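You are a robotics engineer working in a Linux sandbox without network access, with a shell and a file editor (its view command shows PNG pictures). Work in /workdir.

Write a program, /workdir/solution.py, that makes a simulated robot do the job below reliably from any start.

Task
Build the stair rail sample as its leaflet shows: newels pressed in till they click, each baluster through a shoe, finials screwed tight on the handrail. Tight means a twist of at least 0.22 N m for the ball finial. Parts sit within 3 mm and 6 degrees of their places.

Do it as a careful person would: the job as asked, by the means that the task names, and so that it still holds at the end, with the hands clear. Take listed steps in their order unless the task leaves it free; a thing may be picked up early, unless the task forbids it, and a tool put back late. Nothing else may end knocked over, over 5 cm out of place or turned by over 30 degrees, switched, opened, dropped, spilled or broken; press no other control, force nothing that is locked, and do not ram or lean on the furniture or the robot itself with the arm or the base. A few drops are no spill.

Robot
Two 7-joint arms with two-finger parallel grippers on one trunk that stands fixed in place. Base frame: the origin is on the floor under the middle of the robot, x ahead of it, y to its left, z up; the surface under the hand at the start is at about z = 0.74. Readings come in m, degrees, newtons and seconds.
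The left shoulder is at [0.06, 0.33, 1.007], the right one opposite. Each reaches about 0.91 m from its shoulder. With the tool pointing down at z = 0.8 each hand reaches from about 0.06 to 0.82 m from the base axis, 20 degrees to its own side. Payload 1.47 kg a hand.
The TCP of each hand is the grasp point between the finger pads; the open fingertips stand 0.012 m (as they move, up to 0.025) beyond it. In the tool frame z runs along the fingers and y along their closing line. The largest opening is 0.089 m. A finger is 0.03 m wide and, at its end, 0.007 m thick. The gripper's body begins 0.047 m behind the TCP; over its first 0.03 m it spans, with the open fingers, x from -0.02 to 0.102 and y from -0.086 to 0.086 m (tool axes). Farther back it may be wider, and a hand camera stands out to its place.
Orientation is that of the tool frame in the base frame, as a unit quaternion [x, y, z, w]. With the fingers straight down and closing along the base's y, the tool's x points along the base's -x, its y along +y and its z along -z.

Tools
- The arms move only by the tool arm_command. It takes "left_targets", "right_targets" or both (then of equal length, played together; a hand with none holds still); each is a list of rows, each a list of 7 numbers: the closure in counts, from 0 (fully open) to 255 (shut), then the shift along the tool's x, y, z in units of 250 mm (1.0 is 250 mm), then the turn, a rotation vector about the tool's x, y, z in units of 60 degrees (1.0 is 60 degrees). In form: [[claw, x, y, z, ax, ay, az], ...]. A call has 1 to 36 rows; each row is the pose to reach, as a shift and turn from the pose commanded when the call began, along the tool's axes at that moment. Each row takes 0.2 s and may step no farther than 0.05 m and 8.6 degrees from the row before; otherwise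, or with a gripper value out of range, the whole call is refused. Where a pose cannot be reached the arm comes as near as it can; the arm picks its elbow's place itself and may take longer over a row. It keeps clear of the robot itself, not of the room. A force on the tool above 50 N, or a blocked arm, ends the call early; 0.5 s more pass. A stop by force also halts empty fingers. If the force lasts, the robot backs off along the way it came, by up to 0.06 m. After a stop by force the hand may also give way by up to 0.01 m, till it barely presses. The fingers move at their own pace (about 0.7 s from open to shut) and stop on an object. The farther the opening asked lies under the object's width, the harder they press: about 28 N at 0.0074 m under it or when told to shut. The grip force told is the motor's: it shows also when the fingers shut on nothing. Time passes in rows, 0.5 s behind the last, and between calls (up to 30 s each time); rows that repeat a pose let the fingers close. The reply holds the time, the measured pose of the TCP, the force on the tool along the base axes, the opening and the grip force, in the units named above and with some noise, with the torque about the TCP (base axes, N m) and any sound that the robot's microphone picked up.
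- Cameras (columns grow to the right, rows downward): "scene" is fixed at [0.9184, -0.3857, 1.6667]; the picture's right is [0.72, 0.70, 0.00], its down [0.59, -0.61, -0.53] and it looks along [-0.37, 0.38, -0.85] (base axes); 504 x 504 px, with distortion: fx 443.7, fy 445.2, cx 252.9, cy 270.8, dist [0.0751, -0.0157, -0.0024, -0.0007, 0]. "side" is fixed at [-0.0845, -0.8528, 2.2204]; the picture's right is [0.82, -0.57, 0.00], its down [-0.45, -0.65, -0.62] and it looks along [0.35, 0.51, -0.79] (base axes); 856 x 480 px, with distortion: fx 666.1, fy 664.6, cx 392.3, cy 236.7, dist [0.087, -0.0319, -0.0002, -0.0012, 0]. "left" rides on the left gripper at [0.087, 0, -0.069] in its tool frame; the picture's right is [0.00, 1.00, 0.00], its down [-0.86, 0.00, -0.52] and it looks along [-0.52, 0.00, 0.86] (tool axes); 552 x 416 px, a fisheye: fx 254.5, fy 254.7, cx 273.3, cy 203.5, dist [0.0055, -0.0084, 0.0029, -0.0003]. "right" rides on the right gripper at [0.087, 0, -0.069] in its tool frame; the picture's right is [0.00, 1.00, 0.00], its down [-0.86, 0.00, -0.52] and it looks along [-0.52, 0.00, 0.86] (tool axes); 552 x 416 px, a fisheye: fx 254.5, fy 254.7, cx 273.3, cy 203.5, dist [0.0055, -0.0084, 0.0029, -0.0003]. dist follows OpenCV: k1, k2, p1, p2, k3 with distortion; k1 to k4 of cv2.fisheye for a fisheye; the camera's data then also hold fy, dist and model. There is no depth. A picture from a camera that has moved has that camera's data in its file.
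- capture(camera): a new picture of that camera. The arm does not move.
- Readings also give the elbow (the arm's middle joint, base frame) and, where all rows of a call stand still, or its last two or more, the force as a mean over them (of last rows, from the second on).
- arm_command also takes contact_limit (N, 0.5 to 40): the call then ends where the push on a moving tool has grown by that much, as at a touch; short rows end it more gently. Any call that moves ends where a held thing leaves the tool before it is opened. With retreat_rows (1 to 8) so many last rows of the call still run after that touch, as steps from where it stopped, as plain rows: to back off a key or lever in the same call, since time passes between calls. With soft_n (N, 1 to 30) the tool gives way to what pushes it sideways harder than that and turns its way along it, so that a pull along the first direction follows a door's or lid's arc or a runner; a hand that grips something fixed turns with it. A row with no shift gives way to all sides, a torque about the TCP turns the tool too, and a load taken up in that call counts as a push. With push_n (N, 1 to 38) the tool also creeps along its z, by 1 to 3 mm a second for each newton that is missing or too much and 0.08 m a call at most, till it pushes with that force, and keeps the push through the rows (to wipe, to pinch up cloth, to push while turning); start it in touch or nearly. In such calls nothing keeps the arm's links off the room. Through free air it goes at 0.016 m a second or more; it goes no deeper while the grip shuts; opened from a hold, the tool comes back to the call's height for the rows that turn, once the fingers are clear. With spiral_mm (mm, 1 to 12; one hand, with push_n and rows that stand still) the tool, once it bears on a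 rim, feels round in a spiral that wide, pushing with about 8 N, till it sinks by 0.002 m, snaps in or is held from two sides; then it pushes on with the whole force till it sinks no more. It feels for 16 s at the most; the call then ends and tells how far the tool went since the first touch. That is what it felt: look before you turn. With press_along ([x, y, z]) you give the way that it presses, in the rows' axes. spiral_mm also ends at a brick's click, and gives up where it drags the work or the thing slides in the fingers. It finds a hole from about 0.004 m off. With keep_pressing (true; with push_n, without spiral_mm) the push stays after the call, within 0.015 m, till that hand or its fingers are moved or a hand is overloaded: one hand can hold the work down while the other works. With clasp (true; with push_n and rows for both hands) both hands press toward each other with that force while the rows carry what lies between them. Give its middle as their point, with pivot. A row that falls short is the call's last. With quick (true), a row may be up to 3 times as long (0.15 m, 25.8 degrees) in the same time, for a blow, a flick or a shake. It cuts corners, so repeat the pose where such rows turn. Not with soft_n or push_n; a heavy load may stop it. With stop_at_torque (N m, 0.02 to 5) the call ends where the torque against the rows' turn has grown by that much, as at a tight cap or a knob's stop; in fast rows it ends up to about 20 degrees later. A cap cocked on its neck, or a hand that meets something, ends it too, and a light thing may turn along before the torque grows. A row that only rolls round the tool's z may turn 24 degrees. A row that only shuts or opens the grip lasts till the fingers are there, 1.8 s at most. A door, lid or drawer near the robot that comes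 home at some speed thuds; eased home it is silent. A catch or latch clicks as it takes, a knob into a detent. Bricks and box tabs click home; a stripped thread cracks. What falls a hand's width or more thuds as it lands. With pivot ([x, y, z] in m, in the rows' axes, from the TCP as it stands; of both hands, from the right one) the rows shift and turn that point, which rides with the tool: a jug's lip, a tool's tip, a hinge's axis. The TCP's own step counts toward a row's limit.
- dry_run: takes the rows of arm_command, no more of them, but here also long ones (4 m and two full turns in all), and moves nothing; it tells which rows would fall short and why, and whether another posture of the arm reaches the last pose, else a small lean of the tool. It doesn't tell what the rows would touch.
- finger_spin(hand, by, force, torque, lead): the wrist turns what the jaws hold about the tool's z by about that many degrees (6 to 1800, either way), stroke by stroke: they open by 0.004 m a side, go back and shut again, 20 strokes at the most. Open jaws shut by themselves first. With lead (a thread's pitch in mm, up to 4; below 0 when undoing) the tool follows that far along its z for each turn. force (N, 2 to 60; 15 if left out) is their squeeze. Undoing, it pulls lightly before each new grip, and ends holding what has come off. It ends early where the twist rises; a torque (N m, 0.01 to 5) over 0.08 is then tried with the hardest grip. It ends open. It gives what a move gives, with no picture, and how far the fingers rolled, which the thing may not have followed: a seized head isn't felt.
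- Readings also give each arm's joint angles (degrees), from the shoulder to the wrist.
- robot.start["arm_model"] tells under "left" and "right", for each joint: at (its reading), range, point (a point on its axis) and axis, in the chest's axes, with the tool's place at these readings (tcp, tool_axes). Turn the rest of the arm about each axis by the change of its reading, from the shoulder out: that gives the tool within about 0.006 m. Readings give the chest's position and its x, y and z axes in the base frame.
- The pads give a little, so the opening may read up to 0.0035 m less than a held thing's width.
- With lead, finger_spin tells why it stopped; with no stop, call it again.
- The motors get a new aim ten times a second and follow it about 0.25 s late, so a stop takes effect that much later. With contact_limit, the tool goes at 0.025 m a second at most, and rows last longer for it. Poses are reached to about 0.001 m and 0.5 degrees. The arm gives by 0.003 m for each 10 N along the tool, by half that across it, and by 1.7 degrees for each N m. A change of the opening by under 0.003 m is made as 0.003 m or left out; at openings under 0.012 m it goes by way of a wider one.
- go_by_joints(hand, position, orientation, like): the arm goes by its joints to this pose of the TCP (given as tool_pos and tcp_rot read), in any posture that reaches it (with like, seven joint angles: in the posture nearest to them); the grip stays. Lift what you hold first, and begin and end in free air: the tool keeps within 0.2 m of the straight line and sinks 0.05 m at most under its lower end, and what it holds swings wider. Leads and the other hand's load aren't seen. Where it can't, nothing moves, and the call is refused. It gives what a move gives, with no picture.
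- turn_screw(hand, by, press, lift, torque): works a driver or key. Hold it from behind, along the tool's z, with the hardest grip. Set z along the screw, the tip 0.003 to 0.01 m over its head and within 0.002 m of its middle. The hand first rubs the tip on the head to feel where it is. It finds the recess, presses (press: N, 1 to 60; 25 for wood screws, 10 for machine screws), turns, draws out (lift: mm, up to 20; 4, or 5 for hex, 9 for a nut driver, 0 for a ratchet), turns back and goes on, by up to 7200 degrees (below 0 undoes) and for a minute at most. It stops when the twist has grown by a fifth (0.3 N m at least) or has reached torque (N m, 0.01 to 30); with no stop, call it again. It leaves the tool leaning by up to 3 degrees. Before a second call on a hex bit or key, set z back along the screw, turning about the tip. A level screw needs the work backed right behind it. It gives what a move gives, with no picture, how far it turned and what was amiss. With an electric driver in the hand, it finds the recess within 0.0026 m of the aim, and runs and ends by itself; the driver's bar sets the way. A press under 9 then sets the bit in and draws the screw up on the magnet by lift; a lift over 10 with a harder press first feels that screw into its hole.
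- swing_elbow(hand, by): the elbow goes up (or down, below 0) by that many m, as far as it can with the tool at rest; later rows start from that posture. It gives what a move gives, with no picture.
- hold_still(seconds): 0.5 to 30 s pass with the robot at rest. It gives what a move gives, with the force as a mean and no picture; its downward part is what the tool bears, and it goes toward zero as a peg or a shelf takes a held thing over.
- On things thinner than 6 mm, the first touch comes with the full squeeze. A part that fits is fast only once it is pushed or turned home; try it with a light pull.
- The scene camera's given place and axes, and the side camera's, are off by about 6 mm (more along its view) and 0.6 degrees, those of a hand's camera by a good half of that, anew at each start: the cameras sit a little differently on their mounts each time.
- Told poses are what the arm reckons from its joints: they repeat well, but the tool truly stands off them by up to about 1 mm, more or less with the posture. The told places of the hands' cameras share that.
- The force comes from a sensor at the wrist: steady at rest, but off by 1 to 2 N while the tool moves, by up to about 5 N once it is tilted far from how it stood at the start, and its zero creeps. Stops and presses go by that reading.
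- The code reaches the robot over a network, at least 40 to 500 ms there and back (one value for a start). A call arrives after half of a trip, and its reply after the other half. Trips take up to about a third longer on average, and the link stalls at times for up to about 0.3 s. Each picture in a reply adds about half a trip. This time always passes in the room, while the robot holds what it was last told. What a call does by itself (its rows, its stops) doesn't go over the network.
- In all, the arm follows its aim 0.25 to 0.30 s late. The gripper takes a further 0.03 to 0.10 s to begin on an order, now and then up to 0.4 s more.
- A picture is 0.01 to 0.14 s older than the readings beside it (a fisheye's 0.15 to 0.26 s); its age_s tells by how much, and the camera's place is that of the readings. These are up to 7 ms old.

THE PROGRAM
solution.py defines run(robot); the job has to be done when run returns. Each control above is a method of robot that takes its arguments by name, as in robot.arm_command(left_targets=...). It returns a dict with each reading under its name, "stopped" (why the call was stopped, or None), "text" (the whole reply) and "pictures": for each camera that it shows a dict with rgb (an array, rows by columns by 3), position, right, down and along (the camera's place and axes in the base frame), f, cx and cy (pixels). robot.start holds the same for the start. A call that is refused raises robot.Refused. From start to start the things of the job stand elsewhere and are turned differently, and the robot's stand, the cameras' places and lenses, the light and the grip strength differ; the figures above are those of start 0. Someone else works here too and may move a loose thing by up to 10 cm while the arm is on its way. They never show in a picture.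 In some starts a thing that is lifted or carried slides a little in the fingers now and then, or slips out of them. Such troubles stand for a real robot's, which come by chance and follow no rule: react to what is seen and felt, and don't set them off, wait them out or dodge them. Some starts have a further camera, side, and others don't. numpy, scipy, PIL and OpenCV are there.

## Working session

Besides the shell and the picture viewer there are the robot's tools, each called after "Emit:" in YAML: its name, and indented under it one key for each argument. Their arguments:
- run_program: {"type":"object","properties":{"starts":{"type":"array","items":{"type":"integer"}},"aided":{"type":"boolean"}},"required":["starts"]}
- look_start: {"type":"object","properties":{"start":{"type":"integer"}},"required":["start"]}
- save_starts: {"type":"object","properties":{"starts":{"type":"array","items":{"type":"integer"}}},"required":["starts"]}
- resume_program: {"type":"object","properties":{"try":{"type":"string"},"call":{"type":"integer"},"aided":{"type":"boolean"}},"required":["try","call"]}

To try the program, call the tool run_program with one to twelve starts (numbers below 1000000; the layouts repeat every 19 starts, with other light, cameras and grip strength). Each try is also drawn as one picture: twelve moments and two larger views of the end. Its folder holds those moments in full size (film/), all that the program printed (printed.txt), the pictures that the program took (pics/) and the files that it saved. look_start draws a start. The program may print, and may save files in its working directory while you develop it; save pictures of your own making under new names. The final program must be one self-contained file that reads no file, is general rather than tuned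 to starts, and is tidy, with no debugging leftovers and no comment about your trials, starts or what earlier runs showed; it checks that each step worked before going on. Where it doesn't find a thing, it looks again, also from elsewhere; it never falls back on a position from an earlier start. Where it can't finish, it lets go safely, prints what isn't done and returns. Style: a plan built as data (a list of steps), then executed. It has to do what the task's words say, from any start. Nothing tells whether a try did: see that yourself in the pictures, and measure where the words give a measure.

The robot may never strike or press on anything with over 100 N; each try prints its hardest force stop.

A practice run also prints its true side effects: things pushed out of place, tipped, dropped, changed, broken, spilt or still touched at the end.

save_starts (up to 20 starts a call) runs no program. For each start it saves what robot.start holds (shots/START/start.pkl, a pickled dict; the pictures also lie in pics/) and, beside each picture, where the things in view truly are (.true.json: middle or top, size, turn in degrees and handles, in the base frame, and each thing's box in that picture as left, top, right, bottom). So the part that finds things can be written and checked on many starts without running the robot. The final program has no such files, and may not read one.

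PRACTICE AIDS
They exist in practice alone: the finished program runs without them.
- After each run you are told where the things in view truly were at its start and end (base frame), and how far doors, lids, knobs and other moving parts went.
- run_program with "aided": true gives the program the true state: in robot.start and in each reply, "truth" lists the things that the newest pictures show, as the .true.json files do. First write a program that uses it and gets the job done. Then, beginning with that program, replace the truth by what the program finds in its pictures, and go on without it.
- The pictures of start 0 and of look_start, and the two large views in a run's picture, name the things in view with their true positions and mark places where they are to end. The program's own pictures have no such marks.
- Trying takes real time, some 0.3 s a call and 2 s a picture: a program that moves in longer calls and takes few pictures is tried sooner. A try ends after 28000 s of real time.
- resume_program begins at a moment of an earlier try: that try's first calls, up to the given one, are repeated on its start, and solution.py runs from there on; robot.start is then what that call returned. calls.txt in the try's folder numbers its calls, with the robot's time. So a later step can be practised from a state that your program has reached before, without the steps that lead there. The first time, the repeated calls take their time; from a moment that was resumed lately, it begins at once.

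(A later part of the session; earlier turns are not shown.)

Emit:
run_program:
  starts: [62,63,64,65,66,67,68,69,70,71,72,73]
  aided: true

```text
start 62: the program ran to its end; ended at 1395 s after 563 calls; force stops 0; side effects: none; picture: runs/018_start62/film.png
truly, at the start (base frame, m): oak sample base middle [0.464, -0.095, 0.763], turned -87.0 degrees; oak shoe rail middle [0.578, -0.168, 0.748], turned -93.0 degrees; iron shoe middle [0.374, -0.475, 0.751], turned 91.0 degrees; twisted baluster middle [0.445, -0.372, 0.843], turned -85.0 degrees; iron shoe middle [0.516, -0.454, 0.751], turned 146.0 degrees; knuckle baluster middle [0.385, -0.378, 0.843], turned -85.0 degrees; iron shoe middle [0.47, -0.525, 0.751], turned 6.0 degrees; knuckle baluster middle [0.504, -0.367, 0.843], turned -85.0 degrees; iron shoe middle [0.594, -0.456, 0.751], turned 175.0 degrees; twisted baluster middle [0.564, -0.361, 0.843], turned -85.0 degrees; white newel skirt middle [0.701, 0.21, 0.753], turned -18.0 degrees; oak newel skirt middle [0.658, 0.385, 0.753], turned -53.0 degrees; oak handrail middle [0.334, -0.09, 0.76], turned 93.0 degrees; white newel middle [0.603, 0.113, 0.761], turned -105.0 degrees; oak newel middle [0.513, 0.334, 0.761], turned 142.0 degrees; ball finial middle [0.386, 0.345, 0.757], turned 100.0 degrees
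truly, at the end (base frame, m): oak sample base middle [0.464, -0.095, 0.763], turned -87.0 degrees; oak shoe rail middle [0.473, -0.095, 0.78], turned -87.0 degrees; iron shoe middle [0.478, -0.196, 0.799], turned 93.0 degrees; twisted baluster middle [0.478, -0.196, 0.845], turned -87.0 degrees; iron shoe middle [0.475, -0.128, 0.799], turned -177.0 degrees; knuckle baluster middle [0.474, -0.128, 0.845], turned -87.0 degrees; iron shoe middle [0.471, -0.061, 0.799], turned 3.0 degrees; knuckle baluster middle [0.471, -0.061, 0.845], turned -87.0 degrees; iron shoe middle [0.467, 0.007, 0.799], turned -177.0 degrees; twisted baluster middle [0.468, 0.007, 0.845], turned -88.0 degrees; white newel skirt middle [0.464, 0.075, 0.785], turned -87.0 degrees; oak newel skirt middle [0.48, -0.264, 0.785], turned -87.0 degrees; oak handrail middle [0.473, -0.094, 0.95], turned 93.0 degrees; white newel middle [0.464, 0.075, 0.867], turned 93.0 degrees; oak newel middle [0.481, -0.265, 0.867], turned -177.0 degrees; ball finial middle [0.481, -0.265, 0.996], turned 180.0 degrees
Trouble at build in shoe at 102 mm: the shoe is not where it was
The stair rail sample is built.

start 63: the program ran to its end; ended at 1240 s after 517 calls; force stops 0; side effects: none; picture: runs/018_start63/film.png
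truly, at the start (base frame, m): oak sample base middle [0.448, 0.057, 0.763], turned -93.0 degrees; oak shoe rail middle [0.606, 0.083, 0.748], turned -101.0 degrees; iron shoe middle [0.617, -0.095, 0.751], turned -28.0 degrees; twisted baluster middle [0.544, -0.241, 0.843], turned -84.0 degrees; iron shoe middle [0.343, -0.204, 0.751], turned 178.0 degrees; knuckle baluster middle [0.484, -0.247, 0.843], turned -84.0 degrees; iron shoe middle [0.591, -0.325, 0.751], turned -62.0 degrees; knuckle baluster middle [0.603, -0.235, 0.843], turned -84.0 degrees; iron shoe middle [0.576, -0.39, 0.751], turned -56.0 degrees; twisted baluster middle [0.663, -0.23, 0.843], turned -84.0 degrees; white newel skirt middle [0.39, 0.548, 0.753], turned 99.0 degrees; oak newel skirt middle [0.525, 0.61, 0.753], turned 100.0 degrees; oak handrail middle [0.317, 0.239, 0.76], turned -95.0 degrees; white newel middle [0.652, 0.456, 0.856], turned 38.0 degrees; oak newel middle [0.676, 0.353, 0.761], turned 27.0 degrees; ball finial middle [0.317, 0.532, 0.757], turned -91.0 degrees
truly, at the end (base frame, m): oak sample base middle [0.447, 0.056, 0.763], turned -93.0 degrees; oak shoe rail middle [0.456, 0.055, 0.78], turned -94.0 degrees; iron shoe middle [0.463, 0.157, 0.799], turned -4.0 degrees; twisted baluster middle [0.45, -0.046, 0.845], turned -93.0 degrees; iron shoe middle [0.454, 0.021, 0.799], turned 177.0 degrees; knuckle baluster middle [0.454, 0.022, 0.845], turned -93.0 degrees; iron shoe middle [0.449, -0.047, 0.799], turned -4.0 degrees; knuckle baluster middle [0.459, 0.09, 0.845], turned -4.0 degrees; iron shoe middle [0.459, 0.089, 0.799], turned -4.0 degrees; twisted baluster middle [0.463, 0.157, 0.845], turned -4.0 degrees; white newel skirt middle [0.467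, 0.226, 0.785], turned -3.0 degrees; oak newel skirt middle [0.446, -0.114, 0.785], turned 87.0 degrees; oak handrail middle [0.457, 0.056, 0.95], turned -94.0 degrees; white newel middle [0.467, 0.226, 0.867], turned -94.0 degrees; oak newel middle [0.446, -0.114, 0.867], turned 177.0 degrees; ball finial middle [0.446, -0.114, 0.996], turned 82.0 degrees
The stair rail sample is built.

start 64: the program ran to its end; ended at 1337 s after 505 calls; force stops 0; side effects: none; picture: runs/018_start64/film.png
truly, at the start (base frame, m): oak sample base middle [0.516, -0.02, 0.763], turned -90.0 degrees; oak shoe rail middle [0.673, -0.026, 0.748], turned -107.0 degrees; iron shoe middle [0.386, -0.443, 0.751], turned 35.0 degrees; twisted baluster middle [0.416, -0.318, 0.843], turned -79.0 degrees; iron shoe middle [0.728, -0.329, 0.751], turned -162.0 degrees; knuckle baluster middle [0.357, -0.33, 0.843], turned -79.0 degrees; iron shoe middle [0.638, -0.396, 0.751], turned -115.0 degrees; knuckle baluster middle [0.475, -0.307, 0.843], turned -79.0 degrees; iron shoe middle [0.679, -0.454, 0.751], turned 160.0 degrees; twisted baluster middle [0.533, -0.295, 0.843], turned -79.0 degrees; white newel skirt middle [0.483, 0.462, 0.753], turned -148.0 degrees; oak newel skirt middle [0.4, 0.31, 0.753], turned -99.0 degrees; oak handrail middle [0.33, 0.009, 0.76], turned -90.0 degrees; white newel middle [0.604, 0.375, 0.856], turned 170.0 degrees; oak newel middle [0.694, 0.259, 0.761], turned -92.0 degrees; ball finial middle [0.631, 0.166, 0.757], turned 61.0 degrees
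truly, at the end (base frame, m): oak sample base middle [0.515, -0.02, 0.763], turned -90.0 degrees; oak shoe rail middle [0.524, -0.02, 0.78], turned -90.0 degrees; iron shoe middle [0.523, -0.122, 0.799], turned 90.0 degrees; twisted baluster middle [0.524, -0.122, 0.845], turned -90.0 degrees; iron shoe middle [0.524, -0.054, 0.799], turned 180.0 degrees; knuckle baluster middle [0.524, -0.054, 0.845], turned -90.0 degrees; iron shoe middle [0.524, 0.015, 0.799], turned -90.0 degrees; knuckle baluster middle [0.524, 0.014, 0.845], turned -90.0 degrees; iron shoe middle [0.525, 0.082, 0.799], turned 180.0 degrees; twisted baluster middle [0.525, 0.082, 0.845], turned 0.0 degrees; white newel skirt middle [0.524, 0.15, 0.785], turned -91.0 degrees; oak newel skirt middle [0.524, -0.191, 0.785], turned 0.0 degrees; oak handrail middle [0.524, -0.02, 0.95], turned -90.0 degrees; white newel middle [0.524, 0.15, 0.867], turned 90.0 degrees; oak newel middle [0.524, -0.19, 0.867], turned 180.0 degrees; ball finial middle [0.524, -0.19, 0.996], turned 79.0 degrees
The stair rail sample is built.

start 65: the program ran to its end; ended at 1486 s after 622 calls; force stops 0; side effects: none; picture: runs/018_start65/film.png
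truly, at the start (base frame, m): oak sample base middle [0.579, 0.03, 0.763], turned -90.0 degrees; oak shoe rail middle [0.699, -0.068, 0.748], turned 99.0 degrees; iron shoe middle [0.813, -0.356, 0.751], turned 161.0 degrees; twisted baluster middle [0.616, -0.26, 0.843], turned -90.0 degrees; iron shoe middle [0.403, -0.117, 0.751], turned 2.0 degrees; knuckle baluster middle [0.556, -0.26, 0.843], turned -90.0 degrees; iron shoe middle [0.537, -0.345, 0.751], turned 15.0 degrees; knuckle baluster middle [0.676, -0.26, 0.843], turned -90.0 degrees; iron shoe middle [0.855, -0.264, 0.751], turned -109.0 degrees; twisted baluster middle [0.736, -0.26, 0.843], turned -90.0 degrees; white newel skirt middle [0.588, 0.483, 0.753], turned -3.0 degrees; oak newel skirt middle [0.762, 0.481, 0.753], turned 176.0 degrees; oak handrail middle [0.475, 0.034, 0.76], turned -90.0 degrees; white newel middle [0.778, 0.342, 0.761], turned -35.0 degrees; oak newel middle [0.412, 0.392, 0.761], turned 68.0 degrees; ball finial middle [0.777, 0.281, 0.757], turned 2.0 degrees
truly, at the end (base frame, m): oak sample base middle [0.579, 0.03, 0.763], turned -90.0 degrees; oak shoe rail middle [0.588, 0.03, 0.78], turned 90.0 degrees; iron shoe middle [0.587, -0.004, 0.799], turned 180.0 degrees; twisted baluster middle [0.587, -0.072, 0.845], turned -91.0 degrees; iron shoe middle [0.588, 0.132, 0.799], turned 0.0 degrees; knuckle baluster middle [0.588, -0.004, 0.845], turned -90.0 degrees; iron shoe middle [0.588, 0.064, 0.799], turned 90.0 degrees; knuckle baluster middle [0.588, 0.064, 0.845], turned -90.0 degrees; iron shoe middle [0.587, -0.073, 0.799], turned -91.0 degrees; twisted baluster middle [0.588, 0.132, 0.845], turned -90.0 degrees; white newel skirt middle [0.588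, 0.199, 0.785], turned 0.0 degrees; oak newel skirt middle [0.587, -0.141, 0.785], turned 180.0 degrees; oak handrail middle [0.588, 0.03, 0.95], turned -90.0 degrees; white newel middle [0.588, 0.2, 0.867], turned 90.0 degrees; oak newel middle [0.588, -0.14, 0.867], turned -90.0 degrees; ball finial middle [0.588, -0.14, 0.996], turned 117.0 degrees
Trouble at lay ready finial at 170 mm: the finial slipped out of the fingers
The stair rail sample is built.

start 66: the program ran to its end; ended at 1126 s after 557 calls; force stops 0; side effects: none; picture: runs/018_start66/film.png
truly, at the start (base frame, m): oak sample base middle [0.504, 0.094, 0.763], turned -90.0 degrees; oak shoe rail middle [0.635, 0.08, 0.748], turned -90.0 degrees; iron shoe middle [0.688, -0.233, 0.751], turned -100.0 degrees; twisted baluster middle [0.489, -0.218, 0.843], turned -92.0 degrees; iron shoe middle [0.461, -0.332, 0.751], turned 48.0 degrees; knuckle baluster middle [0.429, -0.216, 0.843], turned -92.0 degrees; iron shoe middle [0.36, -0.276, 0.751], turned 106.0 degrees; knuckle baluster middle [0.548, -0.22, 0.843], turned -92.0 degrees; iron shoe middle [0.693, -0.054, 0.751], turned 81.0 degrees; twisted baluster middle [0.608, -0.222, 0.843], turned -92.0 degrees; white newel skirt middle [0.426, 0.363, 0.753], turned 23.0 degrees; oak newel skirt middle [0.632, 0.268, 0.753], turned -113.0 degrees; oak handrail middle [0.391, 0.078, 0.76], turned -92.0 degrees; white newel middle [0.716, 0.386, 0.761], turned 142.0 degrees; oak newel middle [0.695, 0.522, 0.761], turned -178.0 degrees; ball finial middle [0.334, 0.337, 0.757], turned -174.0 degrees
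truly, at the end (base frame, m): oak sample base middle [0.504, 0.094, 0.763], turned -90.0 degrees; oak shoe rail middle [0.513, 0.094, 0.78], turned -90.0 degrees; iron shoe middle [0.514, 0.196, 0.799], turned -90.0 degrees; twisted baluster middle [0.514, -0.008, 0.845], turned -90.0 degrees; iron shoe middle [0.514, -0.008, 0.799], turned 90.0 degrees; knuckle baluster middle [0.514, 0.059, 0.845], turned -90.0 degrees; iron shoe middle [0.514, 0.059, 0.799], turned -180.0 degrees; knuckle baluster middle [0.513, 0.128, 0.845], turned -90.0 degrees; iron shoe middle [0.513, 0.128, 0.799], turned 90.0 degrees; twisted baluster middle [0.513, 0.196, 0.845], turned -90.0 degrees; white newel skirt middle [0.512, 0.263, 0.785], turned 1.0 degrees; oak newel skirt middle [0.514, -0.076, 0.785], turned 0.0 degrees; oak handrail middle [0.513, 0.094, 0.95], turned -90.0 degrees; white newel middle [0.512, 0.264, 0.867], turned 90.0 degrees; oak newel middle [0.514, -0.076, 0.867], turned -180.0 degrees; ball finial middle [0.694, 0.077, 0.766], turned 150.0 degrees
Trouble at build in twisted baluster at 102 mm: the twisted baluster slipped out of the fingers
Trouble at build in finial at -170 mm: the finial does not get tight
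Not done: build in finial at -170 mm; build in finial at 170 mm

start 67: the program ran to its end; ended at 1635 s after 600 calls; force stops 0; side effects: none; picture: runs/018_start67/film.png
truly, at the start (base frame, m): oak sample base middle [0.51, 0.005, 0.763], turned -94.0 degrees; oak shoe rail middle [0.628, 0.003, 0.748], turned -88.0 degrees; iron shoe middle [0.513, -0.341, 0.751], turned 122.0 degrees; twisted baluster middle [0.471, -0.266, 0.843], turned -90.0 degrees; iron shoe middle [0.704, -0.266, 0.751], turned 20.0 degrees; knuckle baluster middle [0.411, -0.266, 0.843], turned -90.0 degrees; iron shoe middle [0.525, -0.421, 0.751], turned -60.0 degrees; knuckle baluster middle [0.531, -0.266, 0.843], turned -90.0 degrees; iron shoe middle [0.461, -0.457, 0.751], turned -33.0 degrees; twisted baluster middle [0.591, -0.266, 0.843], turned -90.0 degrees; white newel skirt middle [0.396, 0.449, 0.753], turned 37.0 degrees; oak newel skirt middle [0.503, 0.413, 0.753], turned -80.0 degrees; oak handrail middle [0.391, 0.006, 0.76], turned -91.0 degrees; white newel middle [0.651, 0.229, 0.856], turned -176.0 degrees; oak newel middle [0.629, 0.434, 0.765], turned -2.0 degrees; ball finial middle [0.436, 0.329, 0.757], turned -146.0 degrees
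truly, at the end (base frame, m): oak sample base middle [0.51, 0.005, 0.763], turned -94.0 degrees; oak shoe rail middle [0.519, 0.004, 0.78], turned -94.0 degrees; iron shoe middle [0.512, -0.098, 0.799], turned 176.0 degrees; twisted baluster middle [0.512, -0.098, 0.845], turned -94.0 degrees; iron shoe middle [0.526, 0.105, 0.799], turned 86.0 degrees; knuckle baluster middle [0.517, -0.03, 0.845], turned -94.0 degrees; iron shoe middle [0.522, 0.038, 0.799], turned -4.0 degrees; knuckle baluster middle [0.521, 0.038, 0.845], turned -94.0 degrees; iron shoe middle [0.517, -0.03, 0.799], turned -4.0 degrees; twisted baluster middle [0.526, 0.105, 0.845], turned -94.0 degrees; white newel skirt middle [0.531, 0.174, 0.785], turned 86.0 degrees; oak newel skirt middle [0.506, -0.166, 0.785], turned 86.0 degrees; oak handrail middle [0.52, 0.004, 0.95], turned -94.0 degrees; white newel middle [0.531, 0.173, 0.867], turned -94.0 degrees; oak newel middle [0.507, -0.166, 0.867], turned 176.0 degrees; ball finial middle [0.507, -0.166, 0.996], turned -145.0 degrees
Trouble at lay ready finial at -170 mm: the finial is not where it was
The stair rail sample is built.

start 68: the program ran to its end; ended at 1256 s after 522 calls; force stops 0; side effects: none; picture: runs/018_start68/film.png
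truly, at the start (base frame, m): oak sample base middle [0.436, 0.091, 0.763], turned -89.0 degrees; oak shoe rail middle [0.6, 0.065, 0.748], turned -92.0 degrees; iron shoe middle [0.319, -0.227, 0.751], turned 128.0 degrees; twisted baluster middle [0.471, -0.228, 0.843], turned -71.0 degrees; iron shoe middle [0.602, -0.362, 0.751], turned -70.0 degrees; knuckle baluster middle [0.415, -0.248, 0.843], turned -71.0 degrees; iron shoe middle [0.376, -0.387, 0.751], turned 156.0 degrees; knuckle baluster middle [0.528, -0.209, 0.843], turned -71.0 degrees; iron shoe middle [0.604, -0.11, 0.751], turned 118.0 degrees; twisted baluster middle [0.585, -0.19, 0.843], turned -71.0 degrees; white newel skirt middle [0.702, 0.5, 0.753], turned 143.0 degrees; oak newel skirt middle [0.54, 0.54, 0.753], turned 16.0 degrees; oak handrail middle [0.327, 0.055, 0.76], turned 89.0 degrees; white newel middle [0.497, 0.442, 0.761], turned -11.0 degrees; oak newel middle [0.574, 0.287, 0.856], turned -20.0 degrees; ball finial middle [0.674, 0.368, 0.757], turned -91.0 degrees
truly, at the end (base frame, m): oak sample base middle [0.435, 0.091, 0.763], turned -89.0 degrees; oak shoe rail middle [0.444, 0.091, 0.78], turned -89.0 degrees; iron shoe middle [0.444, 0.057, 0.799], turned -179.0 degrees; twisted baluster middle [0.445, -0.012, 0.845], turned -89.0 degrees; iron shoe middle [0.443, 0.194, 0.799], turned 1.0 degrees; knuckle baluster middle [0.444, 0.056, 0.845], turned 1.0 degrees; iron shoe middle [0.446, -0.011, 0.799], turned -179.0 degrees; knuckle baluster middle [0.443, 0.125, 0.845], turned 1.0 degrees; iron shoe middle [0.443, 0.125, 0.799], turned -179.0 degrees; twisted baluster middle [0.443, 0.193, 0.845], turned 1.0 degrees; white newel skirt middle [0.442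, 0.261, 0.785], turned 0.0 degrees; oak newel skirt middle [0.445, -0.079, 0.785], turned 91.0 degrees; oak handrail middle [0.444, 0.091, 0.95], turned 91.0 degrees; white newel middle [0.442, 0.261, 0.867], turned 91.0 degrees; oak newel middle [0.446, -0.079, 0.867], turned 91.0 degrees; ball finial middle [0.442, 0.261, 0.996], turned -111.0 degrees
The stair rail sample is built.

start 69: the program ran to its end; ended at 1396 s after 558 calls; force stops 0; side effects: none; picture: runs/018_start69/film.png
truly, at the start (base frame, m): oak sample base middle [0.579, 0.142, 0.763], turned -88.0 degrees; oak shoe rail middle [0.696, 0.143, 0.748], turned -90.0 degrees; iron shoe middle [0.488, -0.359, 0.751], turned 174.0 degrees; twisted baluster middle [0.553, -0.174, 0.843], turned -89.0 degrees; iron shoe middle [0.427, -0.166, 0.751], turned -163.0 degrees; knuckle baluster middle [0.493, -0.175, 0.843], turned -89.0 degrees; iron shoe middle [0.688, -0.281, 0.751], turned -147.0 degrees; knuckle baluster middle [0.613, -0.172, 0.843], turned -89.0 degrees; iron shoe middle [0.427, -0.286, 0.751], turned -166.0 degrees; twisted baluster middle [0.673, -0.171, 0.843], turned -89.0 degrees; white newel skirt middle [0.412, 0.381, 0.753], turned -4.0 degrees; oak newel skirt middle [0.564, 0.589, 0.753], turned -122.0 degrees; oak handrail middle [0.461, 0.115, 0.76], turned -90.0 degrees; white newel middle [0.867, 0.363, 0.761], turned 87.0 degrees; oak newel middle [0.811, 0.506, 0.761], turned 151.0 degrees; ball finial middle [0.386, 0.112, 0.757], turned 159.0 degrees
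truly, at the end (base frame, m): oak sample base middle [0.579, 0.142, 0.763], turned -88.0 degrees; oak shoe rail middle [0.588, 0.142, 0.78], turned -88.0 degrees; iron shoe middle [0.589, 0.109, 0.799], turned -178.0 degrees; twisted baluster middle [0.585, 0.244, 0.845], turned 2.0 degrees; iron shoe middle [0.591, 0.04, 0.799], turned -88.0 degrees; knuckle baluster middle [0.587, 0.176, 0.845], turned -88.0 degrees; iron shoe middle [0.587, 0.176, 0.799], turned -88.0 degrees; knuckle baluster middle [0.59, 0.108, 0.845], turned -88.0 degrees; iron shoe middle [0.585, 0.244, 0.799], turned -88.0 degrees; twisted baluster middle [0.592, 0.04, 0.845], turned -88.0 degrees; white newel skirt middle [0.582, 0.313, 0.785], turned 1.0 degrees; oak newel skirt middle [0.594, -0.027, 0.785], turned 91.0 degrees; oak handrail middle [0.589, 0.142, 0.95], turned -88.0 degrees; white newel middle [0.582, 0.312, 0.867], turned 2.0 degrees; oak newel middle [0.594, -0.028, 0.867], turned -178.0 degrees; ball finial middle [0.594, -0.028, 0.996], turned 176.0 degrees
The stair rail sample is built.

start 70: the program ran to its end; ended at 1829 s after 948 calls; force stops 0; side effects: none; picture: runs/018_start70/film.png
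truly, at the start (base frame, m): oak sample base middle [0.577, 0.083, 0.763], turned -88.0 degrees; oak shoe rail middle [0.718, 0.076, 0.748], turned -75.0 degrees; iron shoe middle [0.738, -0.199, 0.751], turned 39.0 degrees; twisted baluster middle [0.541, -0.205, 0.843], turned -101.0 degrees; iron shoe middle [0.704, -0.314, 0.751], turned -130.0 degrees; knuckle baluster middle [0.482, -0.193, 0.843], turned -101.0 degrees; iron shoe middle [0.577, -0.441, 0.751], turned 70.0 degrees; knuckle baluster middle [0.6, -0.217, 0.843], turned -101.0 degrees; iron shoe middle [0.481, -0.308, 0.751], turned 162.0 degrees; twisted baluster middle [0.659, -0.229, 0.843], turned -101.0 degrees; white newel skirt middle [0.405, 0.322, 0.753], turned 172.0 degrees; oak newel skirt middle [0.659, 0.512, 0.753], turned -144.0 degrees; oak handrail middle [0.452, 0.071, 0.76], turned -91.0 degrees; white newel middle [0.8, 0.383, 0.761], turned -111.0 degrees; oak newel middle [0.456, 0.514, 0.761], turned 118.0 degrees; ball finial middle [0.563, 0.48, 0.757], turned -88.0 degrees
truly, at the end (base frame, m): oak sample base middle [0.576, 0.083, 0.763], turned -88.0 degrees; oak shoe rail middle [0.585, 0.084, 0.78], turned -88.0 degrees; iron shoe middle [0.586, 0.05, 0.799], turned 92.0 degrees; twisted baluster middle [0.582, 0.185, 0.845], turned -88.0 degrees; iron shoe middle [0.584, 0.118, 0.799], turned -88.0 degrees; knuckle baluster middle [0.584, 0.118, 0.845], turned -88.0 degrees; iron shoe middle [0.581, 0.185, 0.799], turned 93.0 degrees; knuckle baluster middle [0.587, 0.049, 0.845], turned -88.0 degrees; iron shoe middle [0.589, -0.018, 0.799], turned -178.0 degrees; twisted baluster middle [0.589, -0.019, 0.845], turned -88.0 degrees; white newel skirt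 middle [0.579, 0.253, 0.785], turned -178.0 degrees; oak newel skirt middle [0.593, -0.086, 0.785], turned -87.0 degrees; oak handrail middle [0.586, 0.083, 0.95], turned -87.0 degrees; white newel middle [0.579, 0.253, 0.867], turned -178.0 degrees; oak newel middle [0.592, -0.086, 0.867], turned -177.0 degrees; ball finial middle [0.579, 0.253, 0.996], turned -97.0 degrees
Trouble at build in shoe at -34 mm: the shoe slipped out of the fingers
Trouble at build in shoe at 102 mm: the shoe is not where it was
Trouble at lay ready finial at -170 mm: the finial slipped out of the fingers
Trouble at build in finial at 170 mm: the finial cannot be brought to its place as it lay
Trouble at build in finial at 170 mm: the finial cannot be brought to its place as it lay
Trouble at build in finial at 170 mm: the finial cannot be brought to its place as it lay
Trouble at build in finial at 170 mm: the finial cannot be brought to its place as it lay
Trouble at build in finial at 170 mm: the finial cannot be brought to its place as it lay
Trouble at build in finial at 170 mm: the finial cannot be brought to its place as it lay
Not done: build in finial at 170 mm

start 71: the program ran to its end; ended at 1394 s after 587 calls; force stops 0; side effects: none; picture: runs/018_start71/film.png
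truly, at the start (base frame, m): oak sample base middle [0.471, -0.027, 0.763], turned 88.0 degrees; oak shoe rail middle [0.596, -0.033, 0.748], turned 89.0 degrees; iron shoe middle [0.768, -0.429, 0.751], turned 27.0 degrees; twisted baluster middle [0.454, -0.348, 0.843], turned -76.0 degrees; iron shoe middle [0.302, -0.369, 0.751], turned 16.0 degrees; knuckle baluster middle [0.396, -0.362, 0.843], turned -76.0 degrees; iron shoe middle [0.69, -0.327, 0.751], turned -172.0 degrees; knuckle baluster middle [0.512, -0.334, 0.843], turned -76.0 degrees; iron shoe middle [0.573, -0.512, 0.751], turned -6.0 degrees; twisted baluster middle [0.571, -0.32, 0.843], turned -76.0 degrees; white newel skirt middle [0.292, 0.343, 0.753], turned -98.0 degrees; oak newel skirt middle [0.572, 0.401, 0.753], turned -72.0 degrees; oak handrail middle [0.307, 0.035, 0.76], turned -93.0 degrees; white newel middle [0.678, 0.338, 0.761], turned 78.0 degrees; oak newel middle [0.375, 0.28, 0.761], turned 93.0 degrees; ball finial middle [0.47, 0.409, 0.757], turned -24.0 degrees
truly, at the end (base frame, m): oak sample base middle [0.471, -0.027, 0.763], turned 88.0 degrees; oak shoe rail middle [0.462, -0.027, 0.78], turned 88.0 degrees; iron shoe middle [0.464, 0.007, 0.799], turned 88.0 degrees; twisted baluster middle [0.465, 0.075, 0.845], turned -2.0 degrees; iron shoe middle [0.466, 0.075, 0.799], turned 88.0 degrees; knuckle baluster middle [0.463, 0.007, 0.845], turned -92.0 degrees; iron shoe middle [0.449, -0.129, 0.799], turned 175.0 degrees; knuckle baluster middle [0.461, -0.061, 0.845], turned -2.0 degrees; iron shoe middle [0.461, -0.061, 0.799], turned -2.0 degrees; twisted baluster middle [0.583, -0.131, 0.766], turned -2.0 degrees; white newel skirt middle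 [0.457, -0.197, 0.785], turned 87.0 degrees; oak newel skirt middle [0.467, 0.143, 0.785], turned 178.0 degrees; oak handrail middle [0.462, -0.028, 0.95], turned -92.0 degrees; white newel middle [0.457, -0.197, 0.867], turned 178.0 degrees; oak newel middle [0.467, 0.143, 0.867], turned 88.0 degrees; ball finial middle [0.467, 0.143, 0.996], turned 82.0 degrees
Trouble at build in knuckle baluster at 34 mm: the knuckle baluster slipped out of the fingers
The stair rail sample is built.

start 72: the program ran to its end; ended at 1317 s after 539 calls; force stops 0; side effects: none; picture: runs/018_start72/film.png
truly, at the start (base frame, m): oak sample base middle [0.465, -0.003, 0.763], turned -93.0 degrees; oak shoe rail middle [0.605, -0.052, 0.748], turned -89.0 degrees; iron shoe middle [0.295, -0.396, 0.751], turned -7.0 degrees; twisted baluster middle [0.425, -0.294, 0.843], turned -94.0 degrees; iron shoe middle [0.397, -0.406, 0.751], turned -74.0 degrees; knuckle baluster middle [0.365, -0.29, 0.843], turned -94.0 degrees; iron shoe middle [0.52, -0.387, 0.751], turned -171.0 degrees; knuckle baluster middle [0.485, -0.298, 0.843], turned -94.0 degrees; iron shoe middle [0.731, -0.349, 0.751], turned 86.0 degrees; twisted baluster middle [0.545, -0.302, 0.843], turned -94.0 degrees; white newel skirt middle [0.736, 0.296, 0.753], turned -126.0 degrees; oak newel skirt middle [0.727, 0.412, 0.753], turned 145.0 degrees; oak handrail middle [0.321, -0.023, 0.76], turned -93.0 degrees; white newel middle [0.343, 0.45, 0.761], turned -174.0 degrees; oak newel middle [0.527, 0.339, 0.856], turned -110.0 degrees; ball finial middle [0.369, 0.34, 0.757], turned 87.0 degrees
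truly, at the end (base frame, m): oak sample base middle [0.464, -0.003, 0.763], turned -93.0 degrees; oak shoe rail middle [0.474, -0.004, 0.78], turned -93.0 degrees; iron shoe middle [0.468, -0.107, 0.799], turned -3.0 degrees; twisted baluster middle [0.468, -0.106, 0.845], turned -93.0 degrees; iron shoe middle [0.472, -0.038, 0.799], turned -93.0 degrees; knuckle baluster middle [0.472, -0.038, 0.845], turned -94.0 degrees; iron shoe middle [0.475, 0.03, 0.799], turned -93.0 degrees; knuckle baluster middle [0.475, 0.03, 0.845], turned -93.0 degrees; iron shoe middle [0.479, 0.098, 0.799], turned 177.0 degrees; twisted baluster middle [0.479, 0.098, 0.845], turned -93.0 degrees; white newel skirt middle [0.483, 0.166, 0.785], turned 177.0 degrees; oak newel skirt middle [0.464, -0.174, 0.785], turned 87.0 degrees; oak handrail middle [0.474, -0.003, 0.95], turned -93.0 degrees; white newel middle [0.483, 0.166, 0.867], turned 87.0 degrees; oak newel middle [0.464, -0.174, 0.867], turned 87.0 degrees; ball finial middle [0.464, -0.173, 0.996], turned 167.0 degrees
The stair rail sample is built.

start 73: the program ran to its end; ended at 1281 s after 504 calls; force stops 0; side effects: none; picture: runs/018_start73/film.png
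truly, at the start (base frame, m): oak sample base middle [0.528, -0.033, 0.763], turned -88.0 degrees; oak shoe rail middle [0.662, -0.03, 0.748], turned -86.0 degrees; iron shoe middle [0.772, -0.427, 0.751], turned 162.0 degrees; twisted baluster middle [0.542, -0.323, 0.843], turned -96.0 degrees; iron shoe middle [0.696, -0.478, 0.751], turned -96.0 degrees; knuckle baluster middle [0.482, -0.318, 0.843], turned -96.0 degrees; iron shoe middle [0.389, -0.282, 0.751], turned 12.0 degrees; knuckle baluster middle [0.601, -0.329, 0.843], turned -96.0 degrees; iron shoe middle [0.623, -0.412, 0.751], turned -29.0 degrees; twisted baluster middle [0.661, -0.335, 0.843], turned -96.0 degrees; white newel skirt middle [0.794, 0.233, 0.753], turned -70.0 degrees; oak newel skirt middle [0.435, 0.406, 0.753], turned 164.0 degrees; oak handrail middle [0.399, -0.036, 0.76], turned 91.0 degrees; white newel middle [0.449, 0.321, 0.761], turned -125.0 degrees; oak newel middle [0.643, 0.486, 0.761], turned 154.0 degrees; ball finial middle [0.325, 0.095, 0.757], turned -15.0 degrees
truly, at the end (base frame, m): oak sample base middle [0.528, -0.033, 0.763], turned -88.0 degrees; oak shoe rail middle [0.537, -0.033, 0.78], turned -88.0 degrees; iron shoe middle [0.539, -0.066, 0.799], turned -178.0 degrees; twisted baluster middle [0.54, -0.135, 0.845], turned -88.0 degrees; iron shoe middle [0.534, 0.069, 0.799], turned -88.0 degrees; knuckle baluster middle [0.538, -0.066, 0.845], turned -88.0 degrees; iron shoe middle [0.536, 0.001, 0.799], turned 2.0 degrees; knuckle baluster middle [0.536, 0.001, 0.845], turned -88.0 degrees; iron shoe middle [0.539, -0.135, 0.799], turned 92.0 degrees; twisted baluster middle [0.534, 0.069, 0.845], turned -88.0 degrees; white newel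 skirt middle [0.533, 0.137, 0.785], turned -88.0 degrees; oak newel skirt middle [0.542, -0.203, 0.785], turned -178.0 degrees; oak handrail middle [0.537, -0.033, 0.95], turned 91.0 degrees; white newel middle [0.532, 0.137, 0.867], turned 92.0 degrees; oak newel middle [0.542, -0.203, 0.867], turned -178.0 degrees; ball finial middle [0.542, -0.203, 0.996], turned -177.0 degrees
The stair rail sample is built.
```

```bash
cd /workdir; cat dev/lg.sh; cat /tmp/r1.txt /tmp/r2.txt | tail -9; grep -n "TROUBLE\|####\|== build_in" runs/018_start71/log.txt | cut -c1-190 | sed -n 30,90p
```

```text
#!/bin/bash
# lg.sh run start from to : compact log between call numbers
awk -v a=$3 -v b=$4 '{n=substr($1,2)+0; if ($1 ~ /^\[[0-9]/ && n>=a && n<=b) print}' /workdir/runs/$1_start$2/log.txt | grep -v '\] look' | sed -E 's/ (left|right) joints allow a turn about the tool.s z of: \[[^]]*\]//; s/stopped in row ([0-9]+) \((left|right) hand\): the force on the tool changed by as much as was asked.*/touch@\1/; s/  +/ /g; s/\[ /[/g' | cut -c1-${5:-220}
9 sim 731 cpu 91 ffi*:l-28,60(3.1) ffi*:r-38,50(2.8 25s)
11 sim 733 cpu 93 ffi*:l48,-40(2.7 10s) ffi*:r43,-45(2.9 16s)
12 sim 780 cpu 198 ffi*:l-28,60(2.4) ffi*:l-23,65(2.9 15s) wne*:l45,45(5.4 38s) NO-oak newel 9s NO-oak newel 45s one*:l35,35(3.1 31s)
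13 sim 768 cpu 143 ffi*:l-12,-12(1.9 30s) ffi*:l48,-40(3.1) ffi*:l-33,55(2.8 13s) wne*:l30,30(2.5 32s)
14 sim 733 cpu 87 ffi*:l-23,65(3.6) ffi*:r43,-45(3.2 13s)
15 sim 743 cpu 144 ffi*:l2,2(1.6 60s) ffi*:l-33,55(2.8) ffi*:r53,-35(2.7 16s)
16 sim 703 cpu 61 ffi*:r-18,70(3.0) ffi*:r-23,65(2.7 10s)
17 sim 704 cpu 103 ffi*:l-33,55(2.7 13s) ffi*:r-33,55(3.0 15s)
18 sim 720 cpu 80 ffi*:l-28,60(2.6 10s) ffi*:l-33,55(2.5 11s)
388:[317 583s] == build_in knuckle baluster
389:[317 583s] #### direct_move knuckle baluster 34 knuckle baluster right lean -25 -25 askew 0 w 13/23 cost 1.5 from [ 394.11 -363.38  745.87] to [462.91   7.46 748.  ] 2s
421:[342 642s] == build_in twisted baluster
422:[342 642s] #### direct_move twisted baluster 102 twisted baluster right lean -10 -10 askew 0 w 13/23 cost 1.5 from [ 452.98 -347.61  746.  ] to [464.85  74.94 748.  ] 1s
454:[367 686s] == build_in white newel
455:[367 686s] #### direct_move white newel -170 white newel left lean 0 -90 askew 0 w 42/52 cost 2.4 from [702.65 450.7  761.  ] to [ 455.89 -196.9   750.  ] 9s
503:[407 766s] == build_in oak newel
504:[407 766s] #### direct_move oak newel 170 oak newel left lean -20 70 askew 0 w 42/52 cost 6.0 from [370.65 395.48 761.  ] to [468.62 144.   750.  ] 2s
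552:[448 839s] == build_in white skirt
553:[448 839s] #### direct_move white skirt -170 white skirt left lean -40 -40 askew 0 w 59/69 cost 3.7 from [292.39 343.4  740.  ] to [ 457.55 -196.62  792.  ] 3s
586:[473 894s] == build_in oak skirt
587:[473 894s] #### direct_move oak skirt 170 oak skirt left lean -40 -40 askew 0 w 59/69 cost 3.1 from [573.19 400.8  740.  ] to [469.22 144.62 792.  ] 2s
619:[497 952s] == build_in handrail
620:[497 952s] #### direct_move handrail 0 handrail right lean -5 -5 askew 0 w 52/62 cost 1.2 from [306.43  35.52 740.  ] to [461.86 -28.55 930.  ] 1s
660:[532 1010s] == build_in finial
661:[532 1010s] #### direct_move finial -170 finial right lean 0 0 askew 0 w 35/45 cost 1.6 from [ 628.8  -457.24  740.  ] to [ 456.04 -197.86  970.  ] 0s
698:[560 1206s] == build_in finial
699:[560 1206s] #### direct_move finial 170 finial right lean 0 0 askew 0 w 35/45 cost 1.7 from [613.39 -86.86 740.  ] to [467.19 143.77 970.  ] 0s
```

View /workdir/runs/018_start71/film.png

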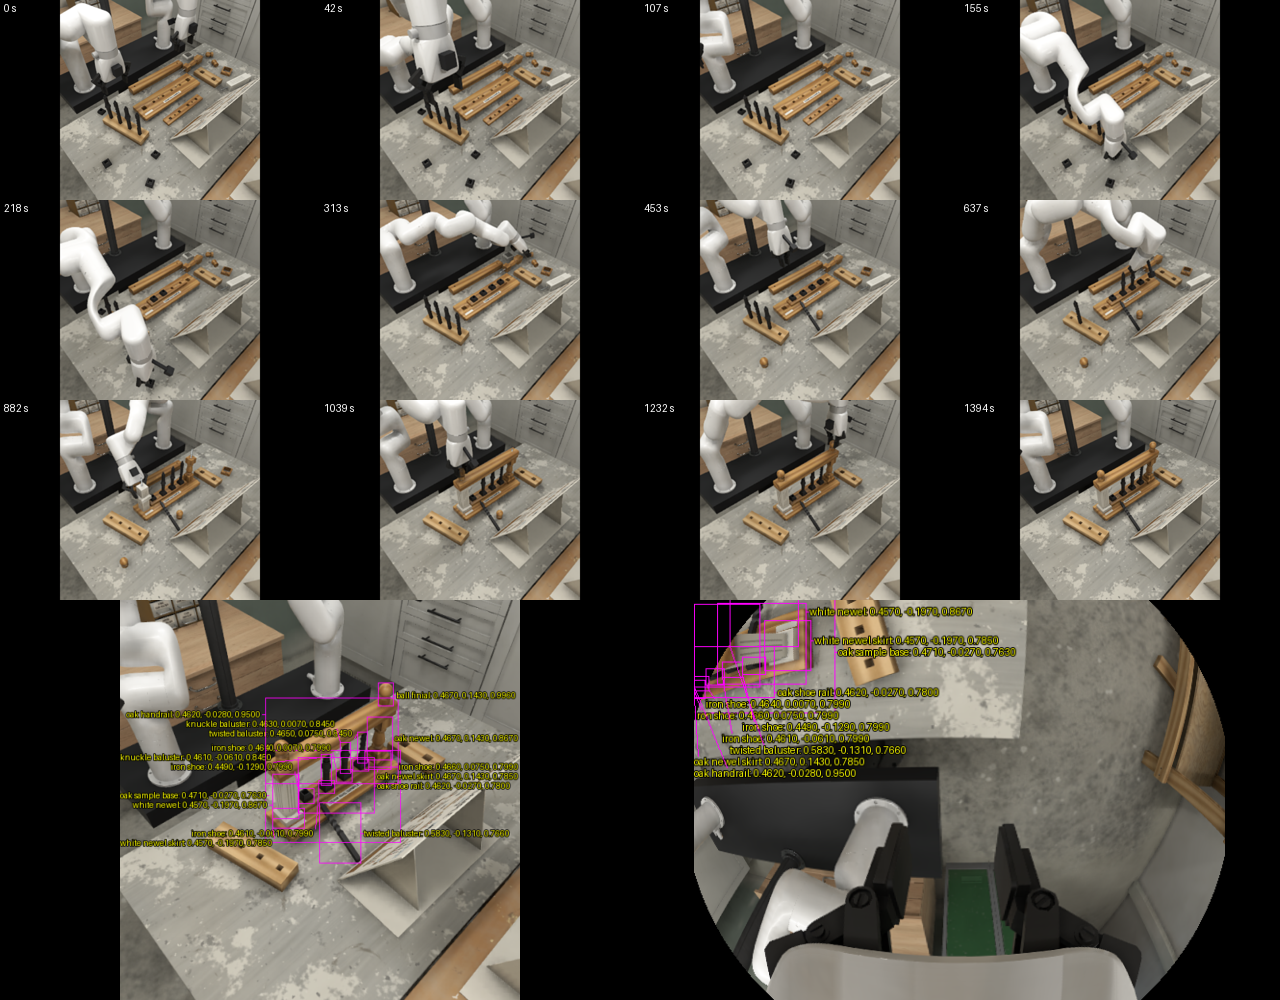

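```bash
cd /workdir; grep -n "TROUBLE\|== build_in\|== search" runs/018_start71/log.txt | cut -c1-150 | head -20; n=$(grep -m1 "== build_in twisted" runs/018_start71/log.txt | sed -E 's/^\[([0-9]+).*/\1/'); bash dev/lg.sh 018 71 $n $((n+55)) 230
```

```text
36:[50 74s] == build_in shoe rail
66:[72 139s] == build_in shoe
97:[94 173s] == build_in shoe
128:[116 210s] == build_in shoe
157:[136 245s] == build_in shoe
255:[203 385s] == build_in twisted baluster
291:[231 453s] == build_in knuckle baluster
323:[255 496s] == build_in knuckle baluster
336:[265 512s] TROUBLE in take the knuckle baluster slipped out of the fingers
337:[265 512s] TROUBLE in build_in the knuckle baluster slipped out of the fingers
339:[265 512s] == search_for knuckle baluster
388:[317 583s] == build_in knuckle baluster
421:[342 642s] == build_in twisted baluster
454:[367 686s] == build_in white newel
503:[407 766s] == build_in oak newel
552:[448 839s] == build_in white skirt
586:[473 894s] == build_in oak skirt
619:[497 952s] == build_in handrail
660:[532 1010s] == build_in finial
698:[560 1206s] == build_in finial
[203 385s] arm l 8r c126 d[0. 0. -70.] a0.0 p [600.7 -9.1 809.5] F [-0.1, 0.1, 0.1] M [-0.01, 0.02, 0.01] w 0.0448 
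[203 385s] #### direct_move finial 170 finial right lean 0 0 askew 0 w 35/45 cost 1.7 from [614.3 -86.89 740. ] to [467.79 142.66 970. ] 0s
[203 385s] #### direct_move handrail 0 handrail right lean -5 -5 askew 0 w 52/62 cost 1.2 from [306.65 35.62 740. ] to [462.23 -27.25 930. ] 0s
[203 385s] #### direct_move white skirt -170 white skirt left lean -40 -40 askew 0 w 59/69 cost 3.7 from [292.43 343.35 740. ] to [456.66 -197.16 792. ] 3s
[203 385s] #### direct_move oak skirt 170 oak skirt left lean -40 -40 askew 0 w 59/69 cost 3.2 from [573.02 400.82 740. ] to [467.79 142.66 792. ] 2s
[203 385s] #### direct_move white newel -170 white newel left lean 0 -90 askew 0 w 42/52 cost 2.4 from [702.52 450.78 761. ] to [456.66 -197.16 750. ] 10s
[203 385s] #### direct_move oak newel 170 oak newel left lean -20 70 askew 0 w 42/52 cost 6.0 from [370.5 395.43 761. ] to [467.79 142.66 750. ] 2s
[203 385s] == build_in twisted baluster
[203 385s] #### direct_move twisted baluster -102 twisted baluster right lean 0 0 askew 0 w 13/23 cost 1.4 from [569.88 -319.78 746. ] to [458.89 -129.2 748. ] 2s
[204 407s] go_ l dJ1 J[9 39 -5 110 -89 -64 35] p [528.4 36.4 899.5] F [0.1, 0.2, 0.0] M [-0.01, 0.02, -0.01] w 0.0448 
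[205 410s] go_ l dJ0 J[-13 2 -2 118 -44 12 -1] p [668.4 484.1 1075. ] F [-0.4, -0.3, 0.3] M [0.01, -0.03, 0.02] w 0.0448 
[206 413s] go_ l dJ2 J[-34 -36 -1 127 -1 88 -34] p [299.9 499.8 1099.5] F [-0.3, 0.2, 0.5] M [-0.04, -0.03, 0.0] w 0.0448 
[206 413s] == take right twisted baluster
[207 414s] arm r 1r c190 d[0. 0. 0.] a0.0 p [300.8 -500.2 1100.5] F [-0.1, -0.3, 0.2] M [0.04, -0.01, 0.0] w 0.0228 
[208 417s] go_ r dJ7 J[-5 7 7 104 -1 70 -12] p [569.6 -320.2 1000.7] F [-0.1, -0.5, 0.1] M [0.07, -0.01, 0.0] w 0.0228 
[210 418s] fit twisted baluster moved [0.87 0.53 0.17] 0.1deg share 0.37/95 vs truth [-0.26 0.75 -0.33] yaw -0.3 tilt 0.0/0
[211 420s] arm r 1r c190 d[1.25 -0.28 -0.29] a0.1 p [571.7 -319.3 1001.7] F [0.0, -0.5, 0.0] M [0.07, 0.01, -0.01] w 0.0228 
[212 424s] arm r 18r c190 d[0. 0. 70.] a0.0 {'contact_limit': 8} p [571.3 -319.8 930.9] F [-0.1, -0.4, 0.1] M [0.05, 0.0, 0.0] w 0.0228 
[213 425s] arm r 1r c255 d[0. 0. 0.] a0.0 p [571.3 -319.8 931. ] F [0.0, -0.4, 0.4] M [0.06, 0.01, 0.0] w 0.0128 
[215 426s] fit twisted baluster moved [-0.25 0.14 0.51] 0.0deg share 0.35/111 vs truth [-0.51 0.89 0.18] yaw -0.3 tilt 0.0/0
[216 428s] arm r 6r c255 d[0.12 0.01 -54.57] a0.0 p [571.6 -319.5 985.6] F [-0.2, -0.4, -1.1] M [0.06, -0.03, 0.0] w 0.0092 
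[217 430s] go_ r dJ0 J[26 -6 0 114 0 72 28] p [459.4 -129.7 1022.5] F [-0.1, -0.4, -1.0] M [0.06, 0.0, 0.0] w 0.0092 
[220 433s] arm r 3r c255 d[0. 34. 0.] a0.0 p [458.6 -163.7 1022.2] F [0.0, -0.6, -1.2] M [0.07, 0.0, 0.0] w 0.0092 
[223 435s] arm r 3r c255 d[-0.18 -33.78 0.02] a0.0 p [459.6 -129.2 1022.3] F [0.0, -0.6, -1.0] M [0.09, -0.01, 0.0] w 0.0092 
[223 435s] fit twisted baluster moved [-0.04 -0.15 0.06] 0.0deg share 0.04/108 vs truth [1.38 5.37 25.48] yaw 1.1 tilt 0.2/3
[223 435s] fit twisted baluster moved [-19.5 0.09 -0.24] 10.9deg share 0.17/71 vs truth [-18.08 5.6 25.18] yaw 1.2 tilt 10.9/3
[223 435s] fit twisted baluster moved [-23.85 0.47 -9.11] 13.1deg share 0.22/70 vs truth [-22.43 5.98 16.31] yaw 1.2 tilt 13.1/3
[223 435s] fit base moved [-0.71 0.78 0. ] 0.1deg share 0.67/572 vs truth [-0.49 0.24 0.5 ] yaw 0.0 tilt 0.0/0
[223 435s] fit shoe rail moved [-0.25 -0.49 -0. ] 0.2deg share 0.48/230 vs truth [-1.13 -0.6 -0.2 ] yaw 0.3 tilt 0.0/0
[223 435s] == lower right
[224 437s] arm r 3r c255 d[0.64 -0.69 0. ] a13.0 p [460. -128.4 1022.8] F [0.0, -0.5, -1.1] M [0.07, 0.02, 0.02] w 0.0092 
[225 442s] arm r 36r c255 d[-16.22 -0. 70.14] a0.0 {'contact_limit': 6} p [460.4 -128.3 978.9] F [-0.4, -0.6, 0.3] M [0.04, 0.03, 0.01] w 0.0092 STOP touch@26
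[226 444s] arm r 2r c255 d[-43.99 0.13 -12.73] a0.0 p [413.4 -128.1 981.1] F [0.1, -0.7, -0.9] M [0.06, -0.04, 0.01] w 0.0092 
[227 448s] arm r 21r c255 d[-9.21 -0. 39.84] a0.0 {'contact_limit': 6} p [414.2 -128. 940. ] F [0.3, -0.6, -0.7] M [0.08, -0.01, 0.02] w 0.0092 
[228 450s] arm r 1r c190 d[0. 0. 0.] a0.0 p [414.2 -127.9 940.2] F [-0.1, -0.6, 0.3] M [0.08, 0.0, 0.02] w 0.0224 
[229 452s] arm r 7r c190 d[0. 0. -70.] a0.0 p [398.5 -127.2 1008.9] F [0.0, -0.4, 0.1] M [0.05, 0.0, 0.0] w 0.0224 
[231 453s] == inspect twisted baluster
[231 453s] fit twisted baluster moved [-0.44 0.36 0. ] 0.1deg share 0.33/38 vs truth [-122.58 2.8 78.5 ] yaw 0.2 tilt 0.0/78
[231 453s] == build_in knuckle baluster
[231 453s] #### direct_move knuckle baluster -34 knuckle baluster right lean 0 0 askew 0 w 13/23 cost 1.4 from [511.43 -334. 746. ] to [460.36 -60.44 748. ] 2s
[231 453s] == take right knuckle baluster
[232 458s] go_ r dJ3 J[2 -5 -3 117 0 68 -14] p [512. -333.2 1001.1] F [-0.1, -0.4, -0.1] M [0.05, -0.01, -0.01] w 0.0224 
[234 459s] fit knuckle baluster moved [-0.09 -0.48 -0.01] 0.6deg share 0.38/100 vs truth [-0.66 -0.47 -0.51] yaw 0.3 tilt 0.0/0
[235 460s] arm r 1r c190 d[-0.33 0.08 -0.3 ] a0.6 p [512. -333.3 1001.1] F [0.0, -0.5, 0.0] M [0.05, 0.01, -0.02] w 0.0224 
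[236 465s] arm r 18r c190 d[0. -0. 70.] a0.0 {'contact_limit': 8} p [512.1 -333.7 930.8] F [-0.1, -0.7, 0.1] M [0.09, 0.0, 0.0] w 0.0224 
[237 466s] arm r 1r c255 d[0. 0. 0.] a0.0 p [512.1 -333.7 930.9] F [-0.2, -0.6, 0.2] M [0.09, -0.01, -0.01] w 0.0128 
[239 467s] fit knuckle baluster moved [0.33 0.24 0.28] 0.0deg share 0.27/135 vs truth [-0.33 -0.23 -0.23] yaw 0.3 tilt 0.0/0
[240 470s] arm r 6r c255 d[0.29 -0.14 -54.97] a0.0 p [512.8 -334.1 985.5] F [0.0, -0.5, -1.3] M [0.06, 0.02, 0.0] w 0.0128 
[241 472s] go_ r dJ0 J[14 9 -7 87 1 84 -46] p [576.1 -253.8 1082.6] F [0.1, -0.5, -1.4] M [0.06, 0.01, -0.01] w 0.0128 
[242 474s] go_ r dJ7 J[27 1 7 106 0 72 -54] p [461.4 -59.9 1023.7] F [0.0, -0.5, -1.4] M [0.07, 0.01, -0.01] w 0.0128 
[245 476s] arm r 3r c255 d[0. 34. 0.] a0.0 p [495.6 -61.5 1023.5] F [0.1, -0.5, -1.3] M [0.05, 0.01, -0.01] w 0.0128 
[248 479s] arm r 3r c255 d[-0.4 -34.15 0.21] a0.0 p [460.8 -60.4 1023.3] F [0.1, -0.5, -1.4] M [0.08, 0.03, -0.01] w 0.0128 
[248 479s] fit knuckle baluster moved [-0.02 -0.04 0.69] 0.2deg share 0.33/143 vs truth [-0.29 0.21 1.07] yaw 0.1 tilt 0.3/0
[248 479s] fit knuckle baluster moved [0.03 1.11 2.69] 1.0deg share 0.34/145 vs truth [-0.24 1.37 3.08] yaw 0.1 tilt 1.1/0
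[248 479s] fit knuckle baluster moved [-0.27 -4.35 -12.2 ] 0.9deg share 0.20/134 vs truth [-0.55 -4.09 -11.81] yaw 0.1 tilt 0.9/0
[248 479s] fit base moved [0.28 -0.06 0. ] 0.1deg share 0.66/324 vs truth [-0.21 0.18 0.5 ] yaw 0.1 tilt 0.0/0
[248 479s] fit shoe rail moved [-0.58 0.12 0. ] 0.4deg share 0.43/136 vs truth [-0.43 -0.55 -0.2 ] yaw -0.1 tilt 0.0/0
[248 479s] == lower right
[249 480s] arm r 1r c255 d[-0.66 -0.39 0. ] a0.3 p [460.8 -60.6 1023.4] F [0.2, -0.6, -1.3] M [0.09, 0.03, -0.01] w 0.0128 
[250 488s] arm r 36r c255 d[-0.32 0.03 70.51] a0.0 {'contact_limit': 6} p [461.1 -61.1 952.3] F [0.1, -0.5, -1.3] M [0.06, 0.02, -0.01] w 0.0128 
[251 491s] arm r 12r c255 d[-0.11 0.01 23.5 ] a0.0 {'contact_limit': 6} p [461.4 -60.8 932.7] F [0.0, -0.6, 0.0] M [0.03, 0.05, -0.01] w 0.0128 STOP touch@12
[252 493s] arm r 1r c190 d[0. 0. 0.] a0.0 p [461.2 -60.9 932. ] F [0.1, -0.4, 0.0] M [0.05, 0.02, 0.0] w 0.0232 
[253 495s] arm r 7r c190 d[-0. 0. -70.] a0.0 p [460.5 -61.9 1002. ] F [0.0, -0.5, -0.5] M [0.06, 0.02, -0.01] w 0.0232 
[255 496s] == inspect knuckle baluster
[255 496s] fit knuckle baluster moved [0. -0.62 0. ] 0.1deg share 0.45/95 vs truth [-0.64 -0.15 -0.5 ] yaw -0.2 tilt 0.0/0
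[255 496s] == build_in knuckle baluster
[255 496s] #### direct_move knuckle baluster 34 knuckle baluster right lean -25 -25 askew 0 w 13/23 cost 1.5 from [394.82 -362.43 746. ] to [462.91 7.46 748. ] 1s
[255 496s] == take right knuckle baluster
[256 499s] go_ r dJ3 J[18 -9 1 112 -2 86 -41] p [434.8 -214.6 1049.6] F [0.2, -0.3, -0.3] M [0.04, 0.04, -0.03] w 0.0232 
[257 501s] go_ r dJ8 J[7 1 -7 111 -6 93 -13] p [430.2 -354.3 990.4] F [0.3, -0.3, -0.3] M [0.03, 0.05, -0.03] w 0.0232 
```

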